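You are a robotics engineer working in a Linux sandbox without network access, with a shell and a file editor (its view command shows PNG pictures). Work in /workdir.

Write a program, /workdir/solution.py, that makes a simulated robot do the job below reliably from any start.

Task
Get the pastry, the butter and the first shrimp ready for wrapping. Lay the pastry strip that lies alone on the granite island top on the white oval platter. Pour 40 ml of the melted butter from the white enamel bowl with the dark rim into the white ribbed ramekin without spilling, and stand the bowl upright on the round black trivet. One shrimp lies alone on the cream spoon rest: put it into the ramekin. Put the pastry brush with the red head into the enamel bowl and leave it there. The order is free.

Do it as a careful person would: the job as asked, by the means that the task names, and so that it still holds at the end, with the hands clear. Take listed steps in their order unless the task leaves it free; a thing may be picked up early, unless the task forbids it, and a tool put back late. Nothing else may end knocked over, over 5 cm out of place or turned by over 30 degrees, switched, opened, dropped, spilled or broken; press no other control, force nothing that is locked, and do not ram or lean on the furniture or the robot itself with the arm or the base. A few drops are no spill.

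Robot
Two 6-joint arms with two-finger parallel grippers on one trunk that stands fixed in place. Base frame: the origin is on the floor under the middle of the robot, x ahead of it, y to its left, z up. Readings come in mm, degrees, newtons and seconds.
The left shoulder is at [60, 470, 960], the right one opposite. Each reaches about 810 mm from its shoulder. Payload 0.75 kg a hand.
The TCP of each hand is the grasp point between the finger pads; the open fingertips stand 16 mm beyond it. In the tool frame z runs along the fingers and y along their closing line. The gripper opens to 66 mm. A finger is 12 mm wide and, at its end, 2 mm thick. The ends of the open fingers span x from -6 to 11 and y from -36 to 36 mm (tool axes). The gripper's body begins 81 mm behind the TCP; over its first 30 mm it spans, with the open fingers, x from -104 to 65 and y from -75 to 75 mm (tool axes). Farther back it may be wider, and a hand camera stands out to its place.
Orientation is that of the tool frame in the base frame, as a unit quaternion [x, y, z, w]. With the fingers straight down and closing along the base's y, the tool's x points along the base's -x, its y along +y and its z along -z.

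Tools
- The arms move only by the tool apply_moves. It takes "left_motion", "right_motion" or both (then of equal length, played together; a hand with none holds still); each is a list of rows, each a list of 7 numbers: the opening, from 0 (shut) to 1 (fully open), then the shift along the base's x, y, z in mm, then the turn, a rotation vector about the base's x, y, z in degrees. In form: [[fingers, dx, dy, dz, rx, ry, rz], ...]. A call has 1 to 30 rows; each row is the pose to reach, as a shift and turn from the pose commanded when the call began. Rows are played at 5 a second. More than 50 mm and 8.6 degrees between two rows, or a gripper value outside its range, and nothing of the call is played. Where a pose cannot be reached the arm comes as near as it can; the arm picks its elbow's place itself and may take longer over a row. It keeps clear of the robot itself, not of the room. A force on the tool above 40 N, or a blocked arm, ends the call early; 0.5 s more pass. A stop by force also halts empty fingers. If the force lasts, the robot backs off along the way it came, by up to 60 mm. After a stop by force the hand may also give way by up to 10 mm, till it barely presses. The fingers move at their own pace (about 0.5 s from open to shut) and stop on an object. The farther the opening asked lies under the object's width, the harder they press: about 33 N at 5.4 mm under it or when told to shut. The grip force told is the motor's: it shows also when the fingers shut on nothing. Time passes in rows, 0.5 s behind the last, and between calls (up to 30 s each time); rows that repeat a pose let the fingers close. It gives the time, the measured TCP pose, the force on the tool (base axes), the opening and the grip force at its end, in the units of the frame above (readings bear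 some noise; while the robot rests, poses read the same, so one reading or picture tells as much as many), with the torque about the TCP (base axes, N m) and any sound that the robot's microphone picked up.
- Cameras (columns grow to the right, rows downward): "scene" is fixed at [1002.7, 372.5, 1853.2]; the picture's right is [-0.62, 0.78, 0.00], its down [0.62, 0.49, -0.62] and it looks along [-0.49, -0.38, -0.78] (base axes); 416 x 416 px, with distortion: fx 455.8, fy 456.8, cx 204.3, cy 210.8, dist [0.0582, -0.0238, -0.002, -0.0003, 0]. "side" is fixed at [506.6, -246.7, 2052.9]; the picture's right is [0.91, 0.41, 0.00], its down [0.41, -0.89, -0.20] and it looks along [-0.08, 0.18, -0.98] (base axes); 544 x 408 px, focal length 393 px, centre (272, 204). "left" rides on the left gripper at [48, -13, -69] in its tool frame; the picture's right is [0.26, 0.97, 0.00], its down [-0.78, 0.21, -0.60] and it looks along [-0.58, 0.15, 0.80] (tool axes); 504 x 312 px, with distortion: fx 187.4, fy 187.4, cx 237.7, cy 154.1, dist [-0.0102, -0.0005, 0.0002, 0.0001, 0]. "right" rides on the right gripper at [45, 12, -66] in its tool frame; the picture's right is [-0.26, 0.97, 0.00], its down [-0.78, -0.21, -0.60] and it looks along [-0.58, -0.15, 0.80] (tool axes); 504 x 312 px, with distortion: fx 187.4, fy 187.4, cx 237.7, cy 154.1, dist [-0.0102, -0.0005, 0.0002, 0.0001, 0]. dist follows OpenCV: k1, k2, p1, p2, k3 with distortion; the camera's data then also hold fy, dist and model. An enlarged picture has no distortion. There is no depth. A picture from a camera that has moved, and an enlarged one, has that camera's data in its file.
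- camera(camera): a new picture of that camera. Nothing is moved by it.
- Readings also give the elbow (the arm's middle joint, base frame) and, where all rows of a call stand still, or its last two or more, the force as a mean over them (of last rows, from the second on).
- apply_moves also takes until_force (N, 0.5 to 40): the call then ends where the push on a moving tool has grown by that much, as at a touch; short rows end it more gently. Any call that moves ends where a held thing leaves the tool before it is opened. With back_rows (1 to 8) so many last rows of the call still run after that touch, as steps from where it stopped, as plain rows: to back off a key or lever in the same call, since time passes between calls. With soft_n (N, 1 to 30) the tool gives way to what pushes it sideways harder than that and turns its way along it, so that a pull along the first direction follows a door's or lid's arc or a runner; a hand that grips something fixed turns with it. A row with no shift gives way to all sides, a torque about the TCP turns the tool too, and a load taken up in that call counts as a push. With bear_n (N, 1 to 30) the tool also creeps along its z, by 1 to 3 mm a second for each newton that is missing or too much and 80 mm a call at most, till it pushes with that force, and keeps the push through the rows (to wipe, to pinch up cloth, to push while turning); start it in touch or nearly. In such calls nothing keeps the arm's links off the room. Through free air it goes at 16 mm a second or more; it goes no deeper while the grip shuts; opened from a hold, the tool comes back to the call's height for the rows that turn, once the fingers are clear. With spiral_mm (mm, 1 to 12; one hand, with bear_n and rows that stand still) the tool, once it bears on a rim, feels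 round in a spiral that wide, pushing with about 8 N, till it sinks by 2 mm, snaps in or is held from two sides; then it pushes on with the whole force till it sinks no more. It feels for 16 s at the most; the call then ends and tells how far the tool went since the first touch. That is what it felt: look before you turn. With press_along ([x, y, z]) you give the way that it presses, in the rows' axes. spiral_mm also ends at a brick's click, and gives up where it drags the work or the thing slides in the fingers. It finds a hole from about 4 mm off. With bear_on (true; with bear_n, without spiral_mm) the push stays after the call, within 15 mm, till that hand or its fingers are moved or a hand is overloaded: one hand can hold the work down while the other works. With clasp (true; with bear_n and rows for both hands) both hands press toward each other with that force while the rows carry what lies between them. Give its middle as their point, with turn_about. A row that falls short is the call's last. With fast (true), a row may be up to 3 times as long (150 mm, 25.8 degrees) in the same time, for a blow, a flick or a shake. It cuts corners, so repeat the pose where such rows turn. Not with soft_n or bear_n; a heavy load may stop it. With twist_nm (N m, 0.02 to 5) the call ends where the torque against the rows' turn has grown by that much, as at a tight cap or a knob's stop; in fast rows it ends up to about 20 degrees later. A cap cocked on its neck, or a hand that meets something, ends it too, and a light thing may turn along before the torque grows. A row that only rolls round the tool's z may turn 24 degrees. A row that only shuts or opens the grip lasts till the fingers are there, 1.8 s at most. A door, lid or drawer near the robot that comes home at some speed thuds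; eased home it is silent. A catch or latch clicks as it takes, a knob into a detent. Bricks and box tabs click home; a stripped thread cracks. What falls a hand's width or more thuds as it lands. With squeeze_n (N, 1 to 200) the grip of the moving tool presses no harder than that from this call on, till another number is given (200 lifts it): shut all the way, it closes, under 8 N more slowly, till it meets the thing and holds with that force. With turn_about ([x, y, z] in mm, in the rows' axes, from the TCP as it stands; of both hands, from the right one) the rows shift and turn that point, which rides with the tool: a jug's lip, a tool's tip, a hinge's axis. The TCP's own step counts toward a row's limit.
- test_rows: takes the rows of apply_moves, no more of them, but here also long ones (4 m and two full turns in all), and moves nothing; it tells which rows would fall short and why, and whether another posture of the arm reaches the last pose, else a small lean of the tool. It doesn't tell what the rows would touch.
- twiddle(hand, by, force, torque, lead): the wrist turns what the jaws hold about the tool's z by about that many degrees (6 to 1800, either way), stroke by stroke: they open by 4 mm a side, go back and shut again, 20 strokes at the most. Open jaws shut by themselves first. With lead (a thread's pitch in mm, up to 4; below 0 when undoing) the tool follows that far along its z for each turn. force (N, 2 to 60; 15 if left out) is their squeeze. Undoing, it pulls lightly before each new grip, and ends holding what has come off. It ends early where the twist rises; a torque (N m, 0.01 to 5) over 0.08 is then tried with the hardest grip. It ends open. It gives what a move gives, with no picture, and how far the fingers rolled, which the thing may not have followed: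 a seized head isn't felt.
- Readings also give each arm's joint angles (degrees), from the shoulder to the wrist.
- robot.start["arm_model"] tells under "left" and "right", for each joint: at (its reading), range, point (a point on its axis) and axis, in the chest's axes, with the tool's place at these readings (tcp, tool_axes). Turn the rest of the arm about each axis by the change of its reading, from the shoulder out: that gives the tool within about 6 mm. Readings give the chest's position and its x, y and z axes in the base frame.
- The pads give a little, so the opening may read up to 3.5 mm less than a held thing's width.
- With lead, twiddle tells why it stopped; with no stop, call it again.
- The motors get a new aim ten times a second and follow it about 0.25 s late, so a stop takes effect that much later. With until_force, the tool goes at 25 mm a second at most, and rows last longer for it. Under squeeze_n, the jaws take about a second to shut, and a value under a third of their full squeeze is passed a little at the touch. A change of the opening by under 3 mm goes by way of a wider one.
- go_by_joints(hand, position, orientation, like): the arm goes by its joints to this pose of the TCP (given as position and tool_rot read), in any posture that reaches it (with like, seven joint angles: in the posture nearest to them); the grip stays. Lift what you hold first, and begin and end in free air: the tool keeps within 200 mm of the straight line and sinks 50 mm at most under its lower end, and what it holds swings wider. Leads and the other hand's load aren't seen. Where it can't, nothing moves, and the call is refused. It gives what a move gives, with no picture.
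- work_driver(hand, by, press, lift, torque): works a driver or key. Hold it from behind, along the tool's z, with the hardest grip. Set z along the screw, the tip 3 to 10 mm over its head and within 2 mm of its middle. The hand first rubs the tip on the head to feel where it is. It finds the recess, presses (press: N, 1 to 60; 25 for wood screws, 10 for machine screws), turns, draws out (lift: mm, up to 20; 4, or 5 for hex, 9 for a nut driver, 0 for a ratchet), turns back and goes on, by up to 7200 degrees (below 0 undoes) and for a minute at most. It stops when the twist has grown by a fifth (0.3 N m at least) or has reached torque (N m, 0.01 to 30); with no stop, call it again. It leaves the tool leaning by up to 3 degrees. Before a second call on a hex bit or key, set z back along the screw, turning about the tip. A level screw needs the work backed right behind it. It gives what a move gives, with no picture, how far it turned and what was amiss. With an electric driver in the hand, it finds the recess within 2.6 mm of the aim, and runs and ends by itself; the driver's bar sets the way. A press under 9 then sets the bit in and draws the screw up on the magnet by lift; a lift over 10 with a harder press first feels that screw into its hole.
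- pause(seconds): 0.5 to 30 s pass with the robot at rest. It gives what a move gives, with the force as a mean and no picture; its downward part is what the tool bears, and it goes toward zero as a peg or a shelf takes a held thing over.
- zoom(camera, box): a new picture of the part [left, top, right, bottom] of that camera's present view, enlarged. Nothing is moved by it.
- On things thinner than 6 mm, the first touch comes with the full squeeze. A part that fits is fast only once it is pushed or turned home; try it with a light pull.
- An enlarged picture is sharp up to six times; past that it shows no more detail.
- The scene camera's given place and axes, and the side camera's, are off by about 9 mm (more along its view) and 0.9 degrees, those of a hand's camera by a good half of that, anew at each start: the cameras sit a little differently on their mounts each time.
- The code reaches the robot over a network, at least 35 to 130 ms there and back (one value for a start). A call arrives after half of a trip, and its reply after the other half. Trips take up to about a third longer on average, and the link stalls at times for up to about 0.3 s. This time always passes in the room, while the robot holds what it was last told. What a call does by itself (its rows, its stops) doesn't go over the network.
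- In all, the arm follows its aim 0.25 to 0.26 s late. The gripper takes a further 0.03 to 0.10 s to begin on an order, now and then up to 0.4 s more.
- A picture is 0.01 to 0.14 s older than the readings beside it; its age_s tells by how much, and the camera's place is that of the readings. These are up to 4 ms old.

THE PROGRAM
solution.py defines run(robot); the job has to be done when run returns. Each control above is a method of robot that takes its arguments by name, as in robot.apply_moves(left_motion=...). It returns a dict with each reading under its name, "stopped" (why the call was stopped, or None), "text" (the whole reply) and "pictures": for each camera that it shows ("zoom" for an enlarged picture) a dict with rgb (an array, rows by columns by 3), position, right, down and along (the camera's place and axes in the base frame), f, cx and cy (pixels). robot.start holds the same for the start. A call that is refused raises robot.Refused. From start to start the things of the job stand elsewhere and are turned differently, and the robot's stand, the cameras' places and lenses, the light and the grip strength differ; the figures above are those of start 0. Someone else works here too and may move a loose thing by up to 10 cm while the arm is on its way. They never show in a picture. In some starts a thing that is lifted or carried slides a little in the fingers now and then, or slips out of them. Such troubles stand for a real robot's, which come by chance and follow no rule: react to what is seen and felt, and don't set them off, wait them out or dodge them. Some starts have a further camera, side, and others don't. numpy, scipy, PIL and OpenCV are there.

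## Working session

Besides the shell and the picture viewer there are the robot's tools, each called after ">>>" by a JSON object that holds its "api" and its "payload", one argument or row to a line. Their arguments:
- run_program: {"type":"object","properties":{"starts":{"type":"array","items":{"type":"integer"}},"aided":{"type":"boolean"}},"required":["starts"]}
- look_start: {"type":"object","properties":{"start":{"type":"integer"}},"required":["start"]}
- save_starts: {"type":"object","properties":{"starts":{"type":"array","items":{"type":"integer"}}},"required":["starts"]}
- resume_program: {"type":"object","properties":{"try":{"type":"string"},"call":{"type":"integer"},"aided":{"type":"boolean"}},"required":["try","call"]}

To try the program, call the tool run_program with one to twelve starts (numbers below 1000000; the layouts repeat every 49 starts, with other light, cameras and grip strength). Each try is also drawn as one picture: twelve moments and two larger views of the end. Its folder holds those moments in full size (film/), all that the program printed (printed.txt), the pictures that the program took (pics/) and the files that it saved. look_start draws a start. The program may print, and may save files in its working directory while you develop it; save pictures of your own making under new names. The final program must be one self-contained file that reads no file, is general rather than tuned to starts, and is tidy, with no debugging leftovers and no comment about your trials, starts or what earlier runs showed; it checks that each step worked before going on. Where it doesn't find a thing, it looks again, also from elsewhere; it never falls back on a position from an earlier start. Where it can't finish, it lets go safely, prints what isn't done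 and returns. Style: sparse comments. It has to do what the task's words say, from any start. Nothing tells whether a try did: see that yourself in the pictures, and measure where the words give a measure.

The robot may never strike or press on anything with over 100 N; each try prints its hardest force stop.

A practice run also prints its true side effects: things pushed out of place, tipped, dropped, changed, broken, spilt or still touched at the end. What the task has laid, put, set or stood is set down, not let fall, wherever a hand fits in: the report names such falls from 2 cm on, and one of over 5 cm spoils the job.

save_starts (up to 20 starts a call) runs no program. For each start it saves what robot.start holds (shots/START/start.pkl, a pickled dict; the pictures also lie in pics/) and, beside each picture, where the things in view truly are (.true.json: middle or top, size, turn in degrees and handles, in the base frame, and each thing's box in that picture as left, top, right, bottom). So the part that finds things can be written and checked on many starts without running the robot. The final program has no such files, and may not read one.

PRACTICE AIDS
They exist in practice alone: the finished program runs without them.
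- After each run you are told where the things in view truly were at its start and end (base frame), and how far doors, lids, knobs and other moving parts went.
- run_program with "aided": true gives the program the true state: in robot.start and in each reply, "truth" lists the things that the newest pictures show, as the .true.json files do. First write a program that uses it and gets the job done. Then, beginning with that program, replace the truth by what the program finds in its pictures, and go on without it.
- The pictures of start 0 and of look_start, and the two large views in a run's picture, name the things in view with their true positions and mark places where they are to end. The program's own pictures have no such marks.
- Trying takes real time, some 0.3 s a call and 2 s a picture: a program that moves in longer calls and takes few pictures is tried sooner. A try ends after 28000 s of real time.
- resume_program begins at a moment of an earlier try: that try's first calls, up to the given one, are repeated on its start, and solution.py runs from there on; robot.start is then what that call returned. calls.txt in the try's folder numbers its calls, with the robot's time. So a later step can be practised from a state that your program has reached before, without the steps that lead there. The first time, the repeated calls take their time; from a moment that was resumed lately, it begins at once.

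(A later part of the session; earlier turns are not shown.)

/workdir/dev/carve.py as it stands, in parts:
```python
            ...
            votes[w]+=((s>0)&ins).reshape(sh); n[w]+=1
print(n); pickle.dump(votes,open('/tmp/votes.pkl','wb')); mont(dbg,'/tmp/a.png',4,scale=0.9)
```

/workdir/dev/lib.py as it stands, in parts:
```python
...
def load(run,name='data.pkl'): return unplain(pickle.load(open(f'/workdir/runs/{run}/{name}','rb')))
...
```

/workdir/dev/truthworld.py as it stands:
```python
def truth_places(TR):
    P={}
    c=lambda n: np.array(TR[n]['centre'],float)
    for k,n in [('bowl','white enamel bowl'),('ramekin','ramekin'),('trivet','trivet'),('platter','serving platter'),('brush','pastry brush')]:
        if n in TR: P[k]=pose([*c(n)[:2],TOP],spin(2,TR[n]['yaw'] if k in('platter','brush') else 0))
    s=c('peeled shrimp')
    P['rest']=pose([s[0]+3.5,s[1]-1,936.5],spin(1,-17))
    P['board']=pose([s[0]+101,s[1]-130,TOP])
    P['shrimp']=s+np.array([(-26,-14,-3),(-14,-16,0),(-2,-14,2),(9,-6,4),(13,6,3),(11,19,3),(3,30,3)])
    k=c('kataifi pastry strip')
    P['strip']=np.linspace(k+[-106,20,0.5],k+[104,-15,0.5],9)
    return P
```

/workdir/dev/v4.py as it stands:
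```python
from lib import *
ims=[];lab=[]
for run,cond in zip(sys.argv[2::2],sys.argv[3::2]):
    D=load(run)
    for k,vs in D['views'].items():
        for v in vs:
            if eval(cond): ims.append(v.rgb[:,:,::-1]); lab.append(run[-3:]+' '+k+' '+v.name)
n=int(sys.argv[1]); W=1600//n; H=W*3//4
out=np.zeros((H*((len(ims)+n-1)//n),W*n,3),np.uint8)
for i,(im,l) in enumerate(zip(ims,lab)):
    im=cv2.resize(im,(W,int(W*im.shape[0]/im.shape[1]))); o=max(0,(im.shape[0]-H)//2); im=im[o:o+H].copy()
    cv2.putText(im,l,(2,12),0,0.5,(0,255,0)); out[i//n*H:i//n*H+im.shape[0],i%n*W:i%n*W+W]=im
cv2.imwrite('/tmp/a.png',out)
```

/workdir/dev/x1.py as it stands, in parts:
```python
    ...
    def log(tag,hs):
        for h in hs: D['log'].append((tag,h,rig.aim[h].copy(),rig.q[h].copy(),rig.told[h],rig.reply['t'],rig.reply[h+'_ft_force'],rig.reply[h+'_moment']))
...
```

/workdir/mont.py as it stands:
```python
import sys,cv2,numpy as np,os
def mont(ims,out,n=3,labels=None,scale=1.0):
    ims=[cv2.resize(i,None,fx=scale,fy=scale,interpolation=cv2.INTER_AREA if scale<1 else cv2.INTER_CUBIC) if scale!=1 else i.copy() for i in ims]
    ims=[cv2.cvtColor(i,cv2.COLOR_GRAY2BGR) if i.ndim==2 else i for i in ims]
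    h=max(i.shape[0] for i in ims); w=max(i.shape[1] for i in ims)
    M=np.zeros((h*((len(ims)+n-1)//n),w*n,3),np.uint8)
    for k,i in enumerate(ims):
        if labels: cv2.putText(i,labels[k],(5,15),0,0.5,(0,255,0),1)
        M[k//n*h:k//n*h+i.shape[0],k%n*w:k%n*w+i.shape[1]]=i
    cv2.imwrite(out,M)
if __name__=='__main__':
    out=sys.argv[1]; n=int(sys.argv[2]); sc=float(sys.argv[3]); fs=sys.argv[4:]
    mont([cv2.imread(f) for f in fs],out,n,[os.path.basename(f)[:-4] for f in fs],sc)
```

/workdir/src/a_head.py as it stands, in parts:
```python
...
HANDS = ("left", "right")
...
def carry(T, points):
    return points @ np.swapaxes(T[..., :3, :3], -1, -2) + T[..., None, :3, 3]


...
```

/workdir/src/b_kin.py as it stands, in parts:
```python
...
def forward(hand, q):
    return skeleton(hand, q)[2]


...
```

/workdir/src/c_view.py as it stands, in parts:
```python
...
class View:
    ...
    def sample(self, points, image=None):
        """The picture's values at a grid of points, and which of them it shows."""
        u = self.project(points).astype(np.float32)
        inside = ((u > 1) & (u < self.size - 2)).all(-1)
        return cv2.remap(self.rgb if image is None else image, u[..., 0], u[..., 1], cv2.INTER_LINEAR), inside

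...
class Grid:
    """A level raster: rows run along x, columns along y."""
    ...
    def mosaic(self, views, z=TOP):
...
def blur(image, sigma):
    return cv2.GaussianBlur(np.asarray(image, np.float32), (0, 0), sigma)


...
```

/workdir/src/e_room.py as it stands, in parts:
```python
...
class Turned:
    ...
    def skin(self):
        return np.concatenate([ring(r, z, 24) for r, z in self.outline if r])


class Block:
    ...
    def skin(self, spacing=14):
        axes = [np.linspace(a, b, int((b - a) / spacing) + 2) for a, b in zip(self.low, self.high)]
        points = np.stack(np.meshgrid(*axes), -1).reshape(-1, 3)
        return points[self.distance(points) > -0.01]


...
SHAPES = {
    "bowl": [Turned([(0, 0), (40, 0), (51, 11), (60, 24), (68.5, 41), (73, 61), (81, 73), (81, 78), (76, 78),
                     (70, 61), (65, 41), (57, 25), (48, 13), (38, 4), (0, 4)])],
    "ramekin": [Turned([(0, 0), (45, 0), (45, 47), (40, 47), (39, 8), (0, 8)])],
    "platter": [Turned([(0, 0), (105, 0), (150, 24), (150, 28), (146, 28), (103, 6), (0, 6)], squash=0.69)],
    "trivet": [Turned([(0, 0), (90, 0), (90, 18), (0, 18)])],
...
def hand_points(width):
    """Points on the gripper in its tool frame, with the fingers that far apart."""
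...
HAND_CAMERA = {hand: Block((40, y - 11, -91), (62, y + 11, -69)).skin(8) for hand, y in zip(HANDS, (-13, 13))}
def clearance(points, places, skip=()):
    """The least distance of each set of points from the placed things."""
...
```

View /tmp/a.png

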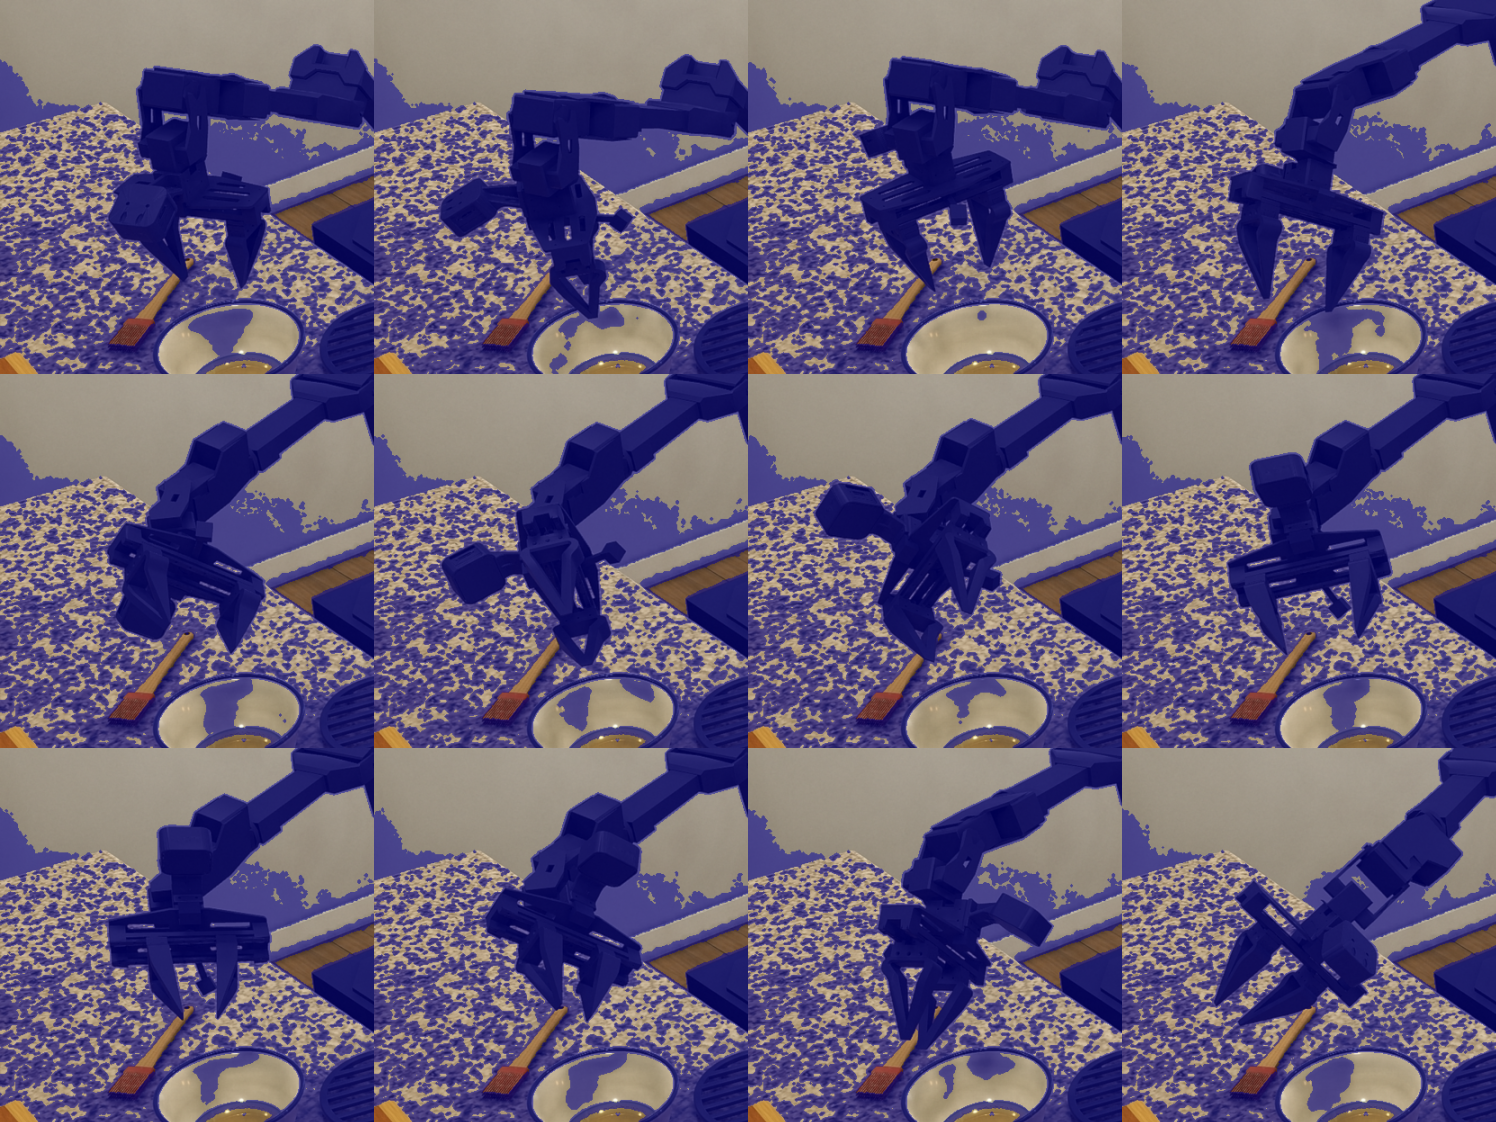

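```bash
cd /workdir/dev && cat > carve2.py <<'E'
from lib import *
xs=np.arange(-130,100,2.);ys=np.arange(-90,91,2.);zs=np.arange(-260,26,2.)
votes=pickle.load(open('/tmp/votes.pkl','rb'))
def pic(M,a,b,pts,k=5):
    im=np.uint8(255-np.clip(M,0,1)*150); im=cv2.resize(im,None,fx=k,fy=k,interpolation=cv2.INTER_NEAREST); im=np.dstack([im]*3)
    for t in range(-260,101,20):
        i=int((t-a[0]+1)*k/2); j=int((t-b[0]+1)*k/2)
        if 0<=i<im.shape[0]: im[i,::3]=(255,0,0); cv2.putText(im,str(t),(0,i),0,0.35,(0,120,0))
        if 0<=j<im.shape[1]: im[::3,j]=(255,0,0); cv2.putText(im,str(t),(j,10),0,0.35,(0,120,0))
    for p in pts: cv2.circle(im,(int((p[1]-b[0]+1)*k/2),int((p[0]-a[0]+1)*k/2)),1,(0,0,255),-1)
    return im
O=votes[30]<=3; P=np.r_[hand_points(30),HAND_CAMERA['right']]
ims=[pic(O.any(1).T*1.,zs,xs,P[:,[2,0]]),pic(O.any(0).T*1.,zs,ys,P[:,[2,1]])]
m=(zs>-135); ims.append(pic(O[:,:,m].any(2)*1.,xs,ys,P[P[:,2]>-135][:,:2]))
for z in(-40,-66,-80,-90,-110,-130):
    i=np.argmin(abs(zs-z)); ims.append(pic(O[:,:,i]*1.,xs,ys,P[abs(P[:,2]-z)<6][:,:2],k=3)); cv2.putText(ims[-1],str(z),(100,30),0,0.7,(0,0,0))
mont(ims[:3],'/tmp/a.png',3); mont(ims[3:],'/tmp/b.png',6)
E
python3 carve2.py
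```

```text
(no output)
```

View /tmp/a.png

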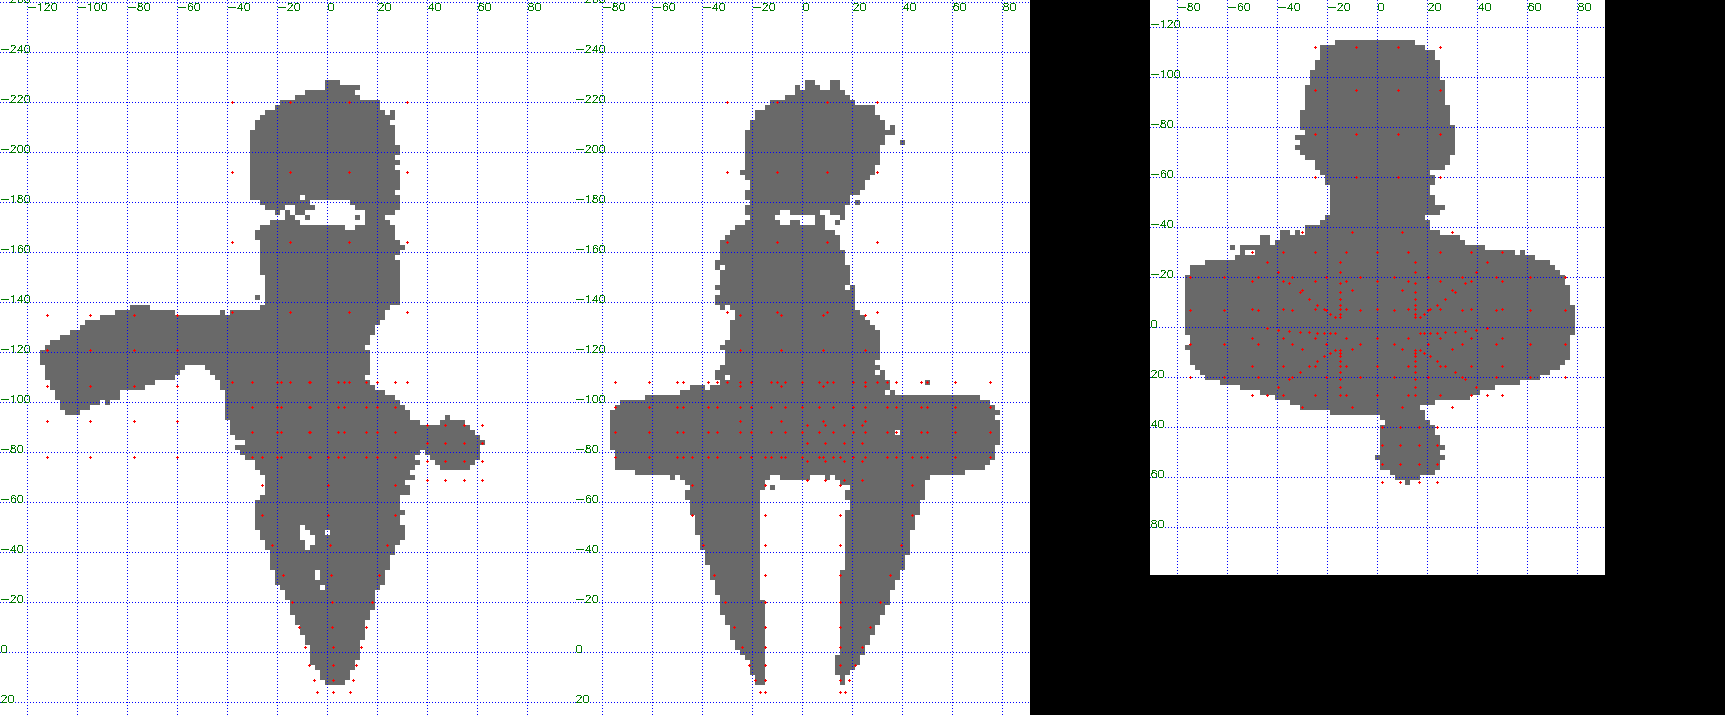

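View /tmp/b.png

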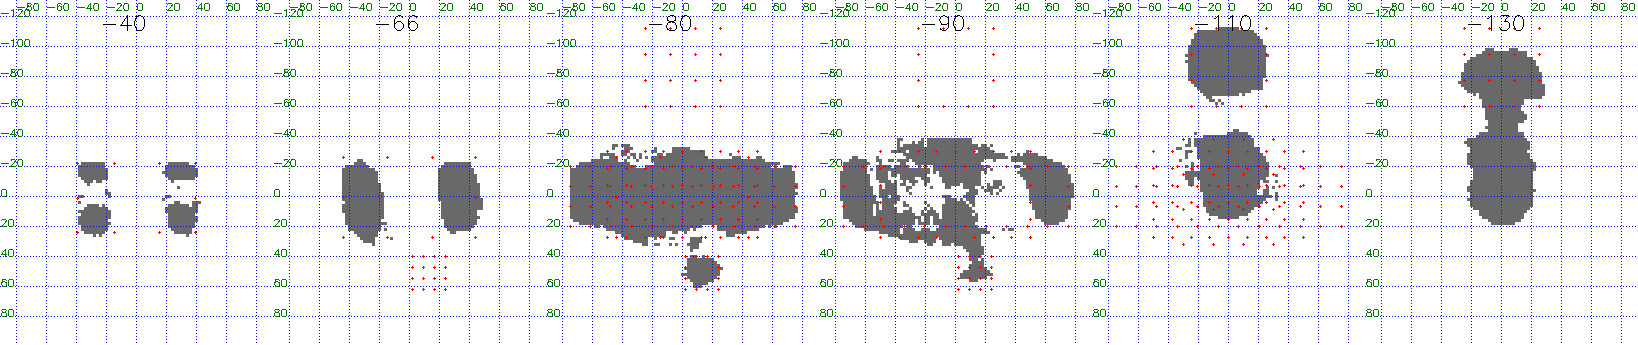

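```bash
cd /workdir/dev && cat > t13.py <<'E'
from lib import *
exec(open('truthworld.py').read())
def slab(z,x0,x1,xe0,xe1):
    y=np.linspace(-76,76,15); k=np.clip((abs(y)-15)/61,0,1)
    return np.concatenate([np.c_[a+(b-a)*k,y,0*y+z] for a,b in((x0,xe0),(x1,xe1),(0,0))])
parts={'rail70':slab(-70,-23,22,-21,19),'rail90':slab(-88,-38,35,-24,22),'rail103':slab(-103,-40,28,-22,20),'cam':Block((40,1,-93),(64,25,-70)).skin(8),'d405':Block((-115,-26,-138),(-60,26,-95)).skin(),'wrist':Block((-33,-33,-225),(33,33,-108)).skin(20)}
for run,t0,w in [('010_start8',111.3,30),('010_start0',None,30),('010_start5',None,30)]:
    D=load(run); P=truth_places({t['name']:t for t in D['truth']})
    v=[v for v in D['views']['shrimp at'] if v.q is not None][0]; h=v.name; T=forward(h,v.q+D['cal'][1][h]); print(run,h,T[:3,3],T[:3,2],T[:3,0])
    if h=='left': parts['cam']=Block((40,-25,-93),(64,-1,-70)).skin(8)
    else: parts['cam']=Block((40,1,-93),(64,25,-70)).skin(8)
    for k,pts in dict(parts,fingers=hand_points(w)[:110]).items():
        W=carry(T,pts); print('  ',k,{n:round(float(clearance(W,{n:P[n]})),1) for n in P if n in SHAPES and clearance(W,{n:P[n]})<15},W[:,2].min().round(1))
E
python3 t13.py; grep -n "shrimp" ../runs/010_start{0,5}/printed.txt | cut -c1-200 | grep -v centre
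```

```text
010_start8 right [638.36 -33.28 961.31] [ 0.47  0.65 -0.59] [-0.21 -0.57 -0.79]
   rail70 {} 977.7
   rail90 {} 984.0
   rail103 {} 996.5
   cam {'bowl': 9.8, 'ramekin': 4.9} 948.7
   d405 {} 1061.9
   wrist {'bowl': 9.5} 994.8
   fingers {'ramekin': 0.5, 'rest': 11.2} 942.4
../runs/010_start0/printed.txt:32:    A.set_fingers(30); descend(A,T,'shrimp'); shots('shrimp at',sp[3],70,rig.fixed+[hand],'shrimp')
../runs/010_start5/printed.txt:23:shrimp pre t=110.4 err [-1.61 -0.21 -1.76] [ 0.36  0.62 -0.14] e [-0.08 -3.37  0.26 -0.44 -0.3   0.17] w 30.1 F [11.6, -4.7, -4.8] q [-25.  48.  46. -46.  47.  28.]
../runs/010_start5/printed.txt:24:shrimp False t=118.5 err [-0.64 -2.66  4.46] [ 0.09 -1.01 -0.4 ] e [ 0.34  0.65  0.35  0.44  0.7  -1.14] w 29.4 F [23.0, -11.9, 14.0] q [-25.  51.  46. -47.  46.  30.Traceback (most recent call last):
  File "/workdir/dev/t13.py", line 9, in <module>
    v=[v for v in D['views']['shrimp at'] if v.q is not None][0]; h=v.name; T=forward(h,v.q+D['cal'][1][h]); print(run,h,T[:3,3],T[:3,2],T[:3,0])
                  ~~~~~~~~~~^^^^^^^^^^^^^
KeyError: 'shrimp at'
```

```bash
cd /workdir/dev && cat > v7.py <<'E'
from lib import *
exec(open('truthworld.py').read())
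runs=sorted(os.path.basename(r) for r in glob.glob('/workdir/runs/011_*'))
ims=[]
for run in runs:
    D=load(run); P=truth_places({t['name']:t for t in D['truth']}); c=P['ramekin'][:3,3]
    for cam in D['fixed2']:
        g=Grid(c[:2]+[-150,-60],c[:2]+[150,170],1.2); im,sh=g.mosaic(D['fixed2'][cam],925)
        G,s2=Grid((380,-500),(700,400),3).mosaic(D['fixed2'][cam]); w=np.median(G[s2],0); print(run,cam,w,end='; ')
        ims.append(np.clip(im/w*[150,125,95],0,255).astype(np.uint8)[:,:,::-1])
    print()
mont(ims,'/tmp/a.png',8)
E
python3 v7.py; grep -o '"name": "cream spoon rest[^}]*' ../shots/1/pics/*.true.json
```

```text
011_start100 scene [161. 138. 102.]; 011_start100 side [163. 134. 100.]; 
011_start102 scene [205. 157. 112.]; 011_start102 side [177. 146. 109.]; 
011_start104 scene [183. 151. 114.]; 011_start104 side [201. 157. 115.]; 
011_start109 scene [185. 154. 117.]; 011_start109 side [187. 159. 124.]; 
011_start112 scene [185. 153. 114.]; 011_start112 side [180. 151. 117.]; 
011_start118 scene [136. 109.  81.]; 011_start118 side [214. 172. 131.]; 
011_start122 scene [173. 137.  88.]; 011_start122 side [173. 137.  90.]; 
011_start129 scene [174. 141. 105.]; 011_start129 side [184. 146. 107.]; 
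011_start131 scene [192. 155. 116.]; 011_start131 side [201. 163. 120.]; 
011_start138 scene [187. 149. 101.]; 011_start138 side [173. 140. 103.]; 
011_start140 scene [158. 140. 110.]; 011_start140 side [192. 165. 128.]; 
011_start145 scene [166. 136.  97.]; 011_start145 side [191. 156. 112.]; 
../shots/1/pics/000_left.true.json:"name": "cream spoon rest", "centre": [624.0, 32.0, 941.0], "size": [94.0, 161.0, 18.0], "yaw": -90.0, "tilt": 17, "foot_top_z": [909.0, 972.0], "box": [148, 161, 188, 213]
../shots/1/pics/000_right.true.json:"name": "cream spoon rest", "centre": [624.0, 32.0, 941.0], "size": [94.0, 161.0, 18.0], "yaw": -90.0, "tilt": 17, "foot_top_z": [909.0, 972.0]
../shots/1/pics/000_scene.true.json:"name": "cream spoon rest", "centre": [624.0, 32.0, 941.0], "size": [94.0, 161.0, 18.0], "yaw": -90.0, "tilt": 17, "foot_top_z": [909.0, 972.0], "box": [315, 214, 396, 243]
../shots/1/pics/000_side.true.json:"name": "cream spoon rest", "centre": [624.0, 32.0, 941.0], "size": [94.0, 161.0, 18.0], "yaw": -90.0, "tilt": 17, "foot_top_z": [909.0, 972.0], "box": [352, 183, 425, 222]
```

View /tmp/a.png

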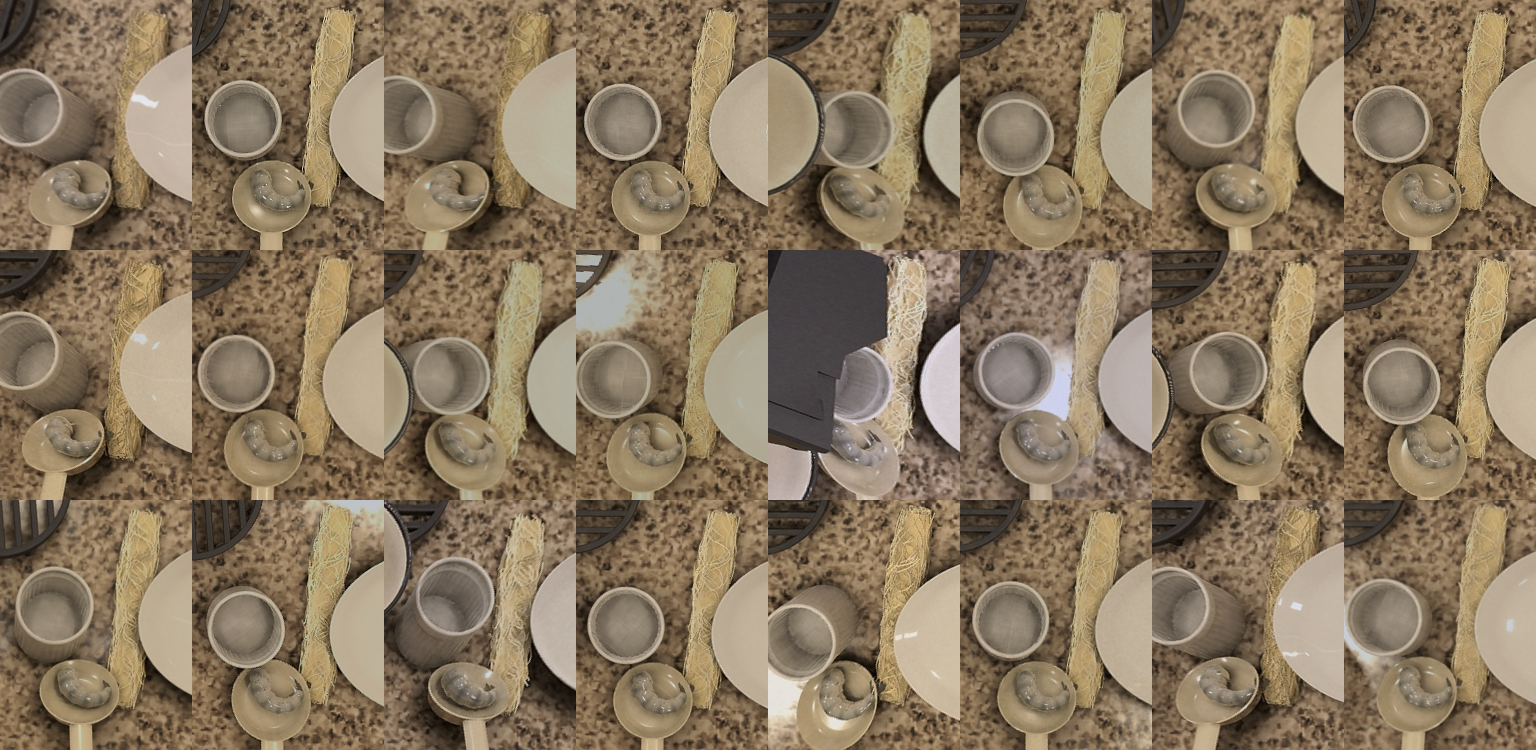

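```bash
cd /workdir/dev && cat > t14.py <<'E'
from lib import *
exec(open('truthworld.py').read())
runs=sorted(os.path.basename(r) for r in glob.glob('/workdir/runs/011_*'))
out={}
def feat(v,w):
    l=np.log((blur(v.rgb,1.0)+4)/(w+4)); return np.dstack([l.mean(2),l[...,0]-l[...,1],l[...,1]-l[...,2]]).astype(np.float32)
for run in runs:
    D=load(run); P=truth_places({t['name']:t for t in D['truth']}); c=P['ramekin'][:3,3]
    groups=dict(D['fixed2']); 
    for h in HANDS: groups[h]=[s for s in D['shots'] if s.name==h]
    rng=np.random.default_rng(0); J=lambda p,r:(np.atleast_2d(p)[rng.integers(len(np.atleast_2d(p)),size=200)]+np.c_[rng.uniform(-r,r,(200,2)),np.zeros(200)])[None]
    pts={'strip':J(P['strip'][[1,2,6,7]]+[0,0,4],8),'shrimp':J(P['shrimp'][1:6]+[0,0,4],3),'dish':J(P['shrimp'][3]+[14,-12,-3],3),'platter':J(P['platter'][:3,3]+[0,0,6],50),'ram':J(c+[0,0,9],10),'head':J(carry(P['brush'],np.array([[75,0,10.]])),8),'handle':J(carry(P['brush'],np.array([[-20,0,10.],[-60,0,10],[10,0,10]])),3),'butter':J(P['bowl'][:3,3]+[0,0,22],10),'granite':J(c+[60,-400,0],60),'board':J(c+[230,-100,38],20)}
    for cam,vs in groups.items():
        G,s2=Grid((380,-500),(700,400),3).mosaic(vs); w=np.median(G[s2],0)
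        for v in vs:
            F=feat(v,w)
            for k,p in pts.items():
                s,ins=v.sample(p,F)
                if ins.mean()>0.8 and np.median(s[ins][:,0])>-0.7: out.setdefault((k,cam in HANDS),[]).append(np.r_[np.median(s[ins],0),s[ins].std(0)])
for k in sorted(out):
    a=np.array(out[k]); print(f'{k[0]:8s}',int(k[1]),len(a),'L',np.percentile(a[:,0],[5,50,95]),'a',np.percentile(a[:,1],[5,50,95]),'b',np.percentile(a[:,2],[5,50,95]),'sd',np.median(a[:,3:],0))
E
python3 t14.py; cat > v8.py <<'E'
from lib import *
D=load('011_start118'); mont([s.rgb[:,:,::-1] for s in D['shots'][:12]],'/tmp/a.png',3)
E
python3 v8.py
```

```text
board    0 23 L [-0.07 -0.01  0.06] a [0.1  0.12 0.14] b [0.32 0.41 0.5 ] sd [0.11 0.07 0.02]
board    1 41 L [-0.19  0.18  0.31] a [0.02 0.09 0.12] b [0.18 0.33 0.45] sd [0.09 0.05 0.04]
butter   0 31 L [-0.48 -0.15  0.31] a [-0.13  0.07  0.09] b [-0.26  0.38  0.44] sd [0.02 0.   0.01]
butter   1 66 L [-0.33 -0.07  0.11] a [-0.02  0.06  0.1 ] b [-0.08  0.27  0.42] sd [0.03 0.01 0.01]
dish     0 32 L [0.03 0.17 0.32] a [-0.08 -0.05 -0.04] b [-0.13 -0.03  0.02] sd [0.02 0.   0.  ]
dish     1 79 L [-0.02  0.33  0.48] a [-0.12 -0.07 -0.05] b [-0.17 -0.06 -0.02] sd [0.02 0.   0.  ]
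granite  0 23 L [-0.1  -0.05  0.06] a [-0.02  0.    0.02] b [-0.12 -0.    0.03] sd [0.21 0.06 0.07]
granite  1 64 L [-0.1   0.12  0.3 ] a [-0.05 -0.01  0.01] b [-0.13 -0.03 -0.01] sd [0.2  0.04 0.04]
handle   0 30 L [-0.11 -0.07 -0.03] a [0.1  0.12 0.14] b [0.12 0.22 0.24] sd [0.05 0.01 0.01]
handle   1 53 L [-0.1   0.12  0.3 ] a [-0.05  0.11  0.13] b [-0.05  0.16  0.2 ] sd [0.05 0.01 0.02]
head     0 28 L [-0.67 -0.61 -0.5 ] a [0.47 0.53 0.59] b [-0.18 -0.11 -0.07] sd [0.05 0.05 0.01]
head     1 62 L [-0.55 -0.35  0.24] a [-0.05  0.47  0.58] b [-0.24 -0.13 -0.05] sd [0.05 0.03 0.01]
platter  0 25 L [0.35 0.39 0.43] a [-0.17 -0.11 -0.1 ] b [-0.24 -0.14 -0.12] sd [0.01 0.   0.  ]
platter  1 59 L [-0.47  0.54  0.66] a [-0.17 -0.13 -0.06] b [-0.23 -0.16 -0.11] sd [0.13 0.03 0.02]
ram      0 34 L [0.04 0.12 0.17] a [-0.1  -0.09 -0.06] b [-0.2  -0.13 -0.07] sd [0.03 0.   0.  ]
ram      1 72 L [-0.07  0.13  0.44] a [-0.11 -0.08 -0.02] b [-0.19 -0.12 -0.03] sd [0.04 0.01 0.01]
shrimp   0 31 L [-0.13 -0.01  0.09] a [-0.11 -0.09 -0.08] b [-0.19 -0.09 -0.07] sd [0.12 0.01 0.02]
shrimp   1 76 L [0.07 0.25 0.37] a [-0.11 -0.09 -0.07] b [-0.19 -0.11 -0.07] sd [0.07 0.01 0.02]
strip    0 24 L [0.09 0.17 0.23] a [-0.08 -0.03 -0.02] b [0.01 0.07 0.1 ] sd [0.06 0.02 0.03]
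strip    1 53 L [0.17 0.33 0.51] a [-0.13 -0.06 -0.02] b [-0.17 -0.07  0.08] sd [0.16 0.04 0.08]
```

View /tmp/a.png

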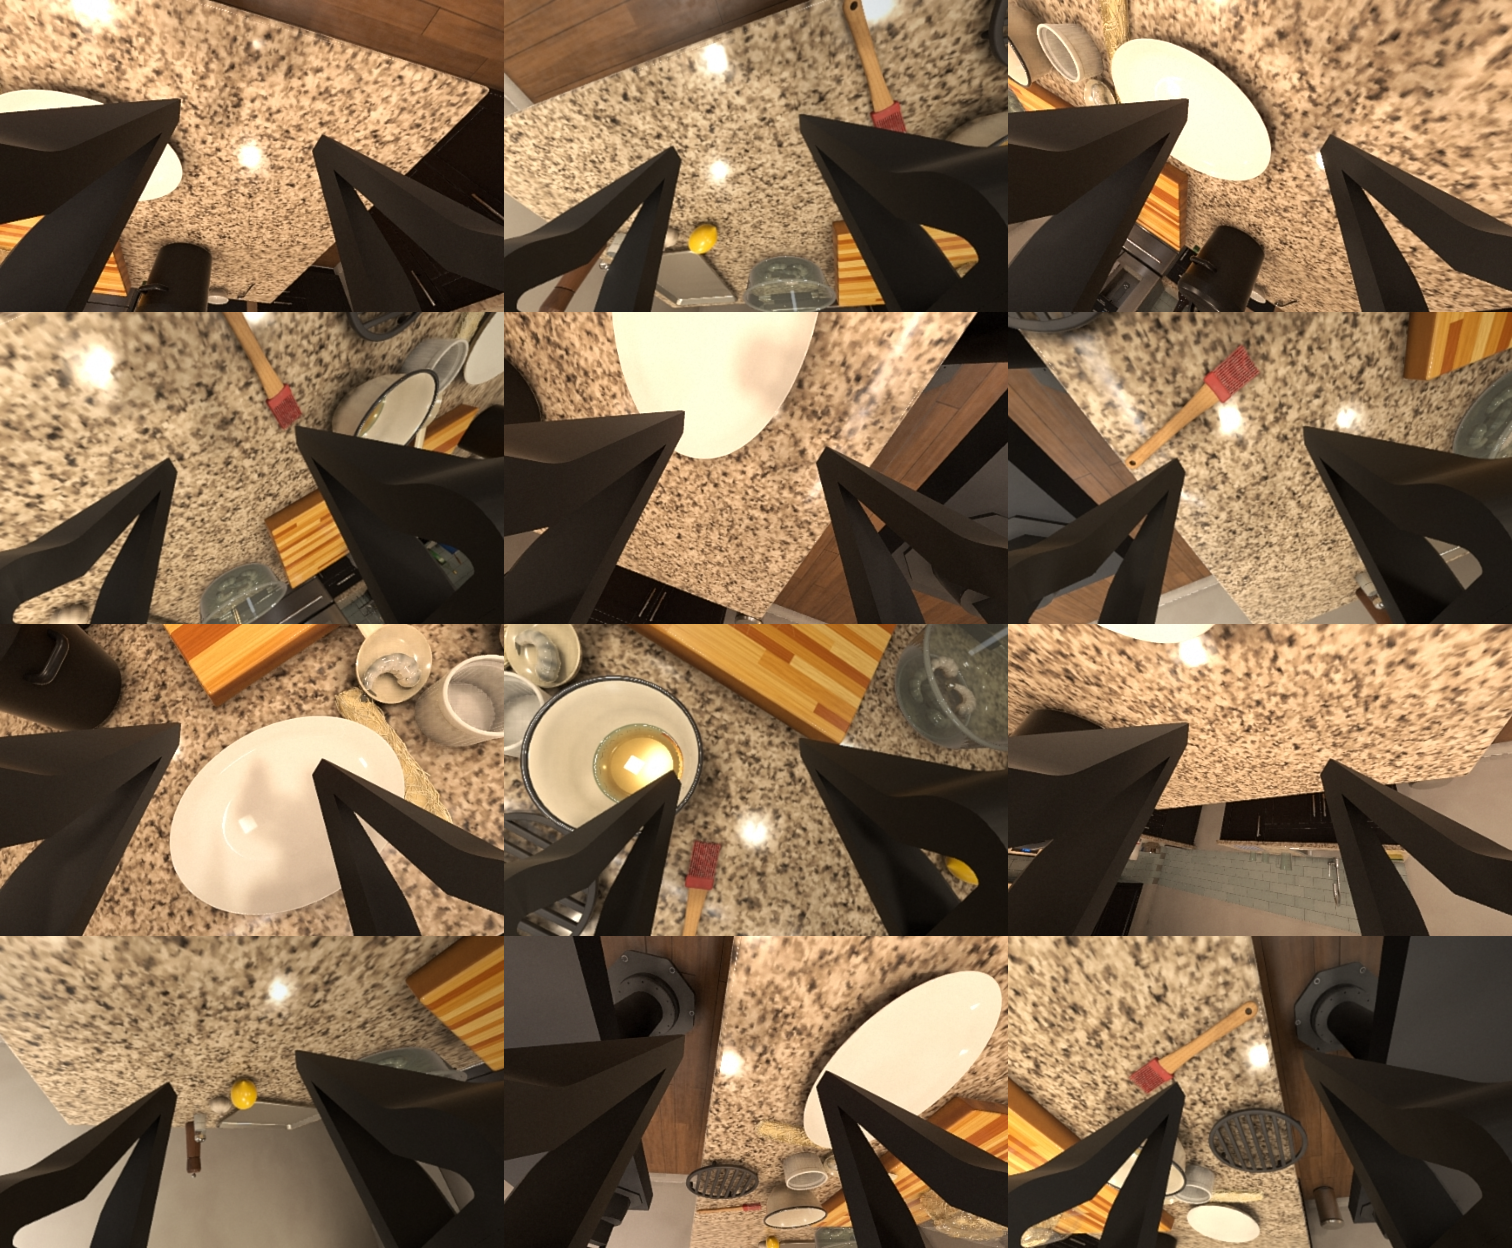

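```bash
cd /workdir/dev && python3 v4.py 5 009_start5 "v.name=='left' and k in('empty','tilt43','tilt46','tilt48','tilt50','tilt52','tilt54','tilt56','tilt58','full')" 009_start0 "v.name=='left' and k in('tilt46','tilt48','tilt50','tilt52','tilt54')" 009_start8 "k in('bowl0','bowl1') or (k=='tilt56' and v.name=='right')"
```

```text
(no output)
```

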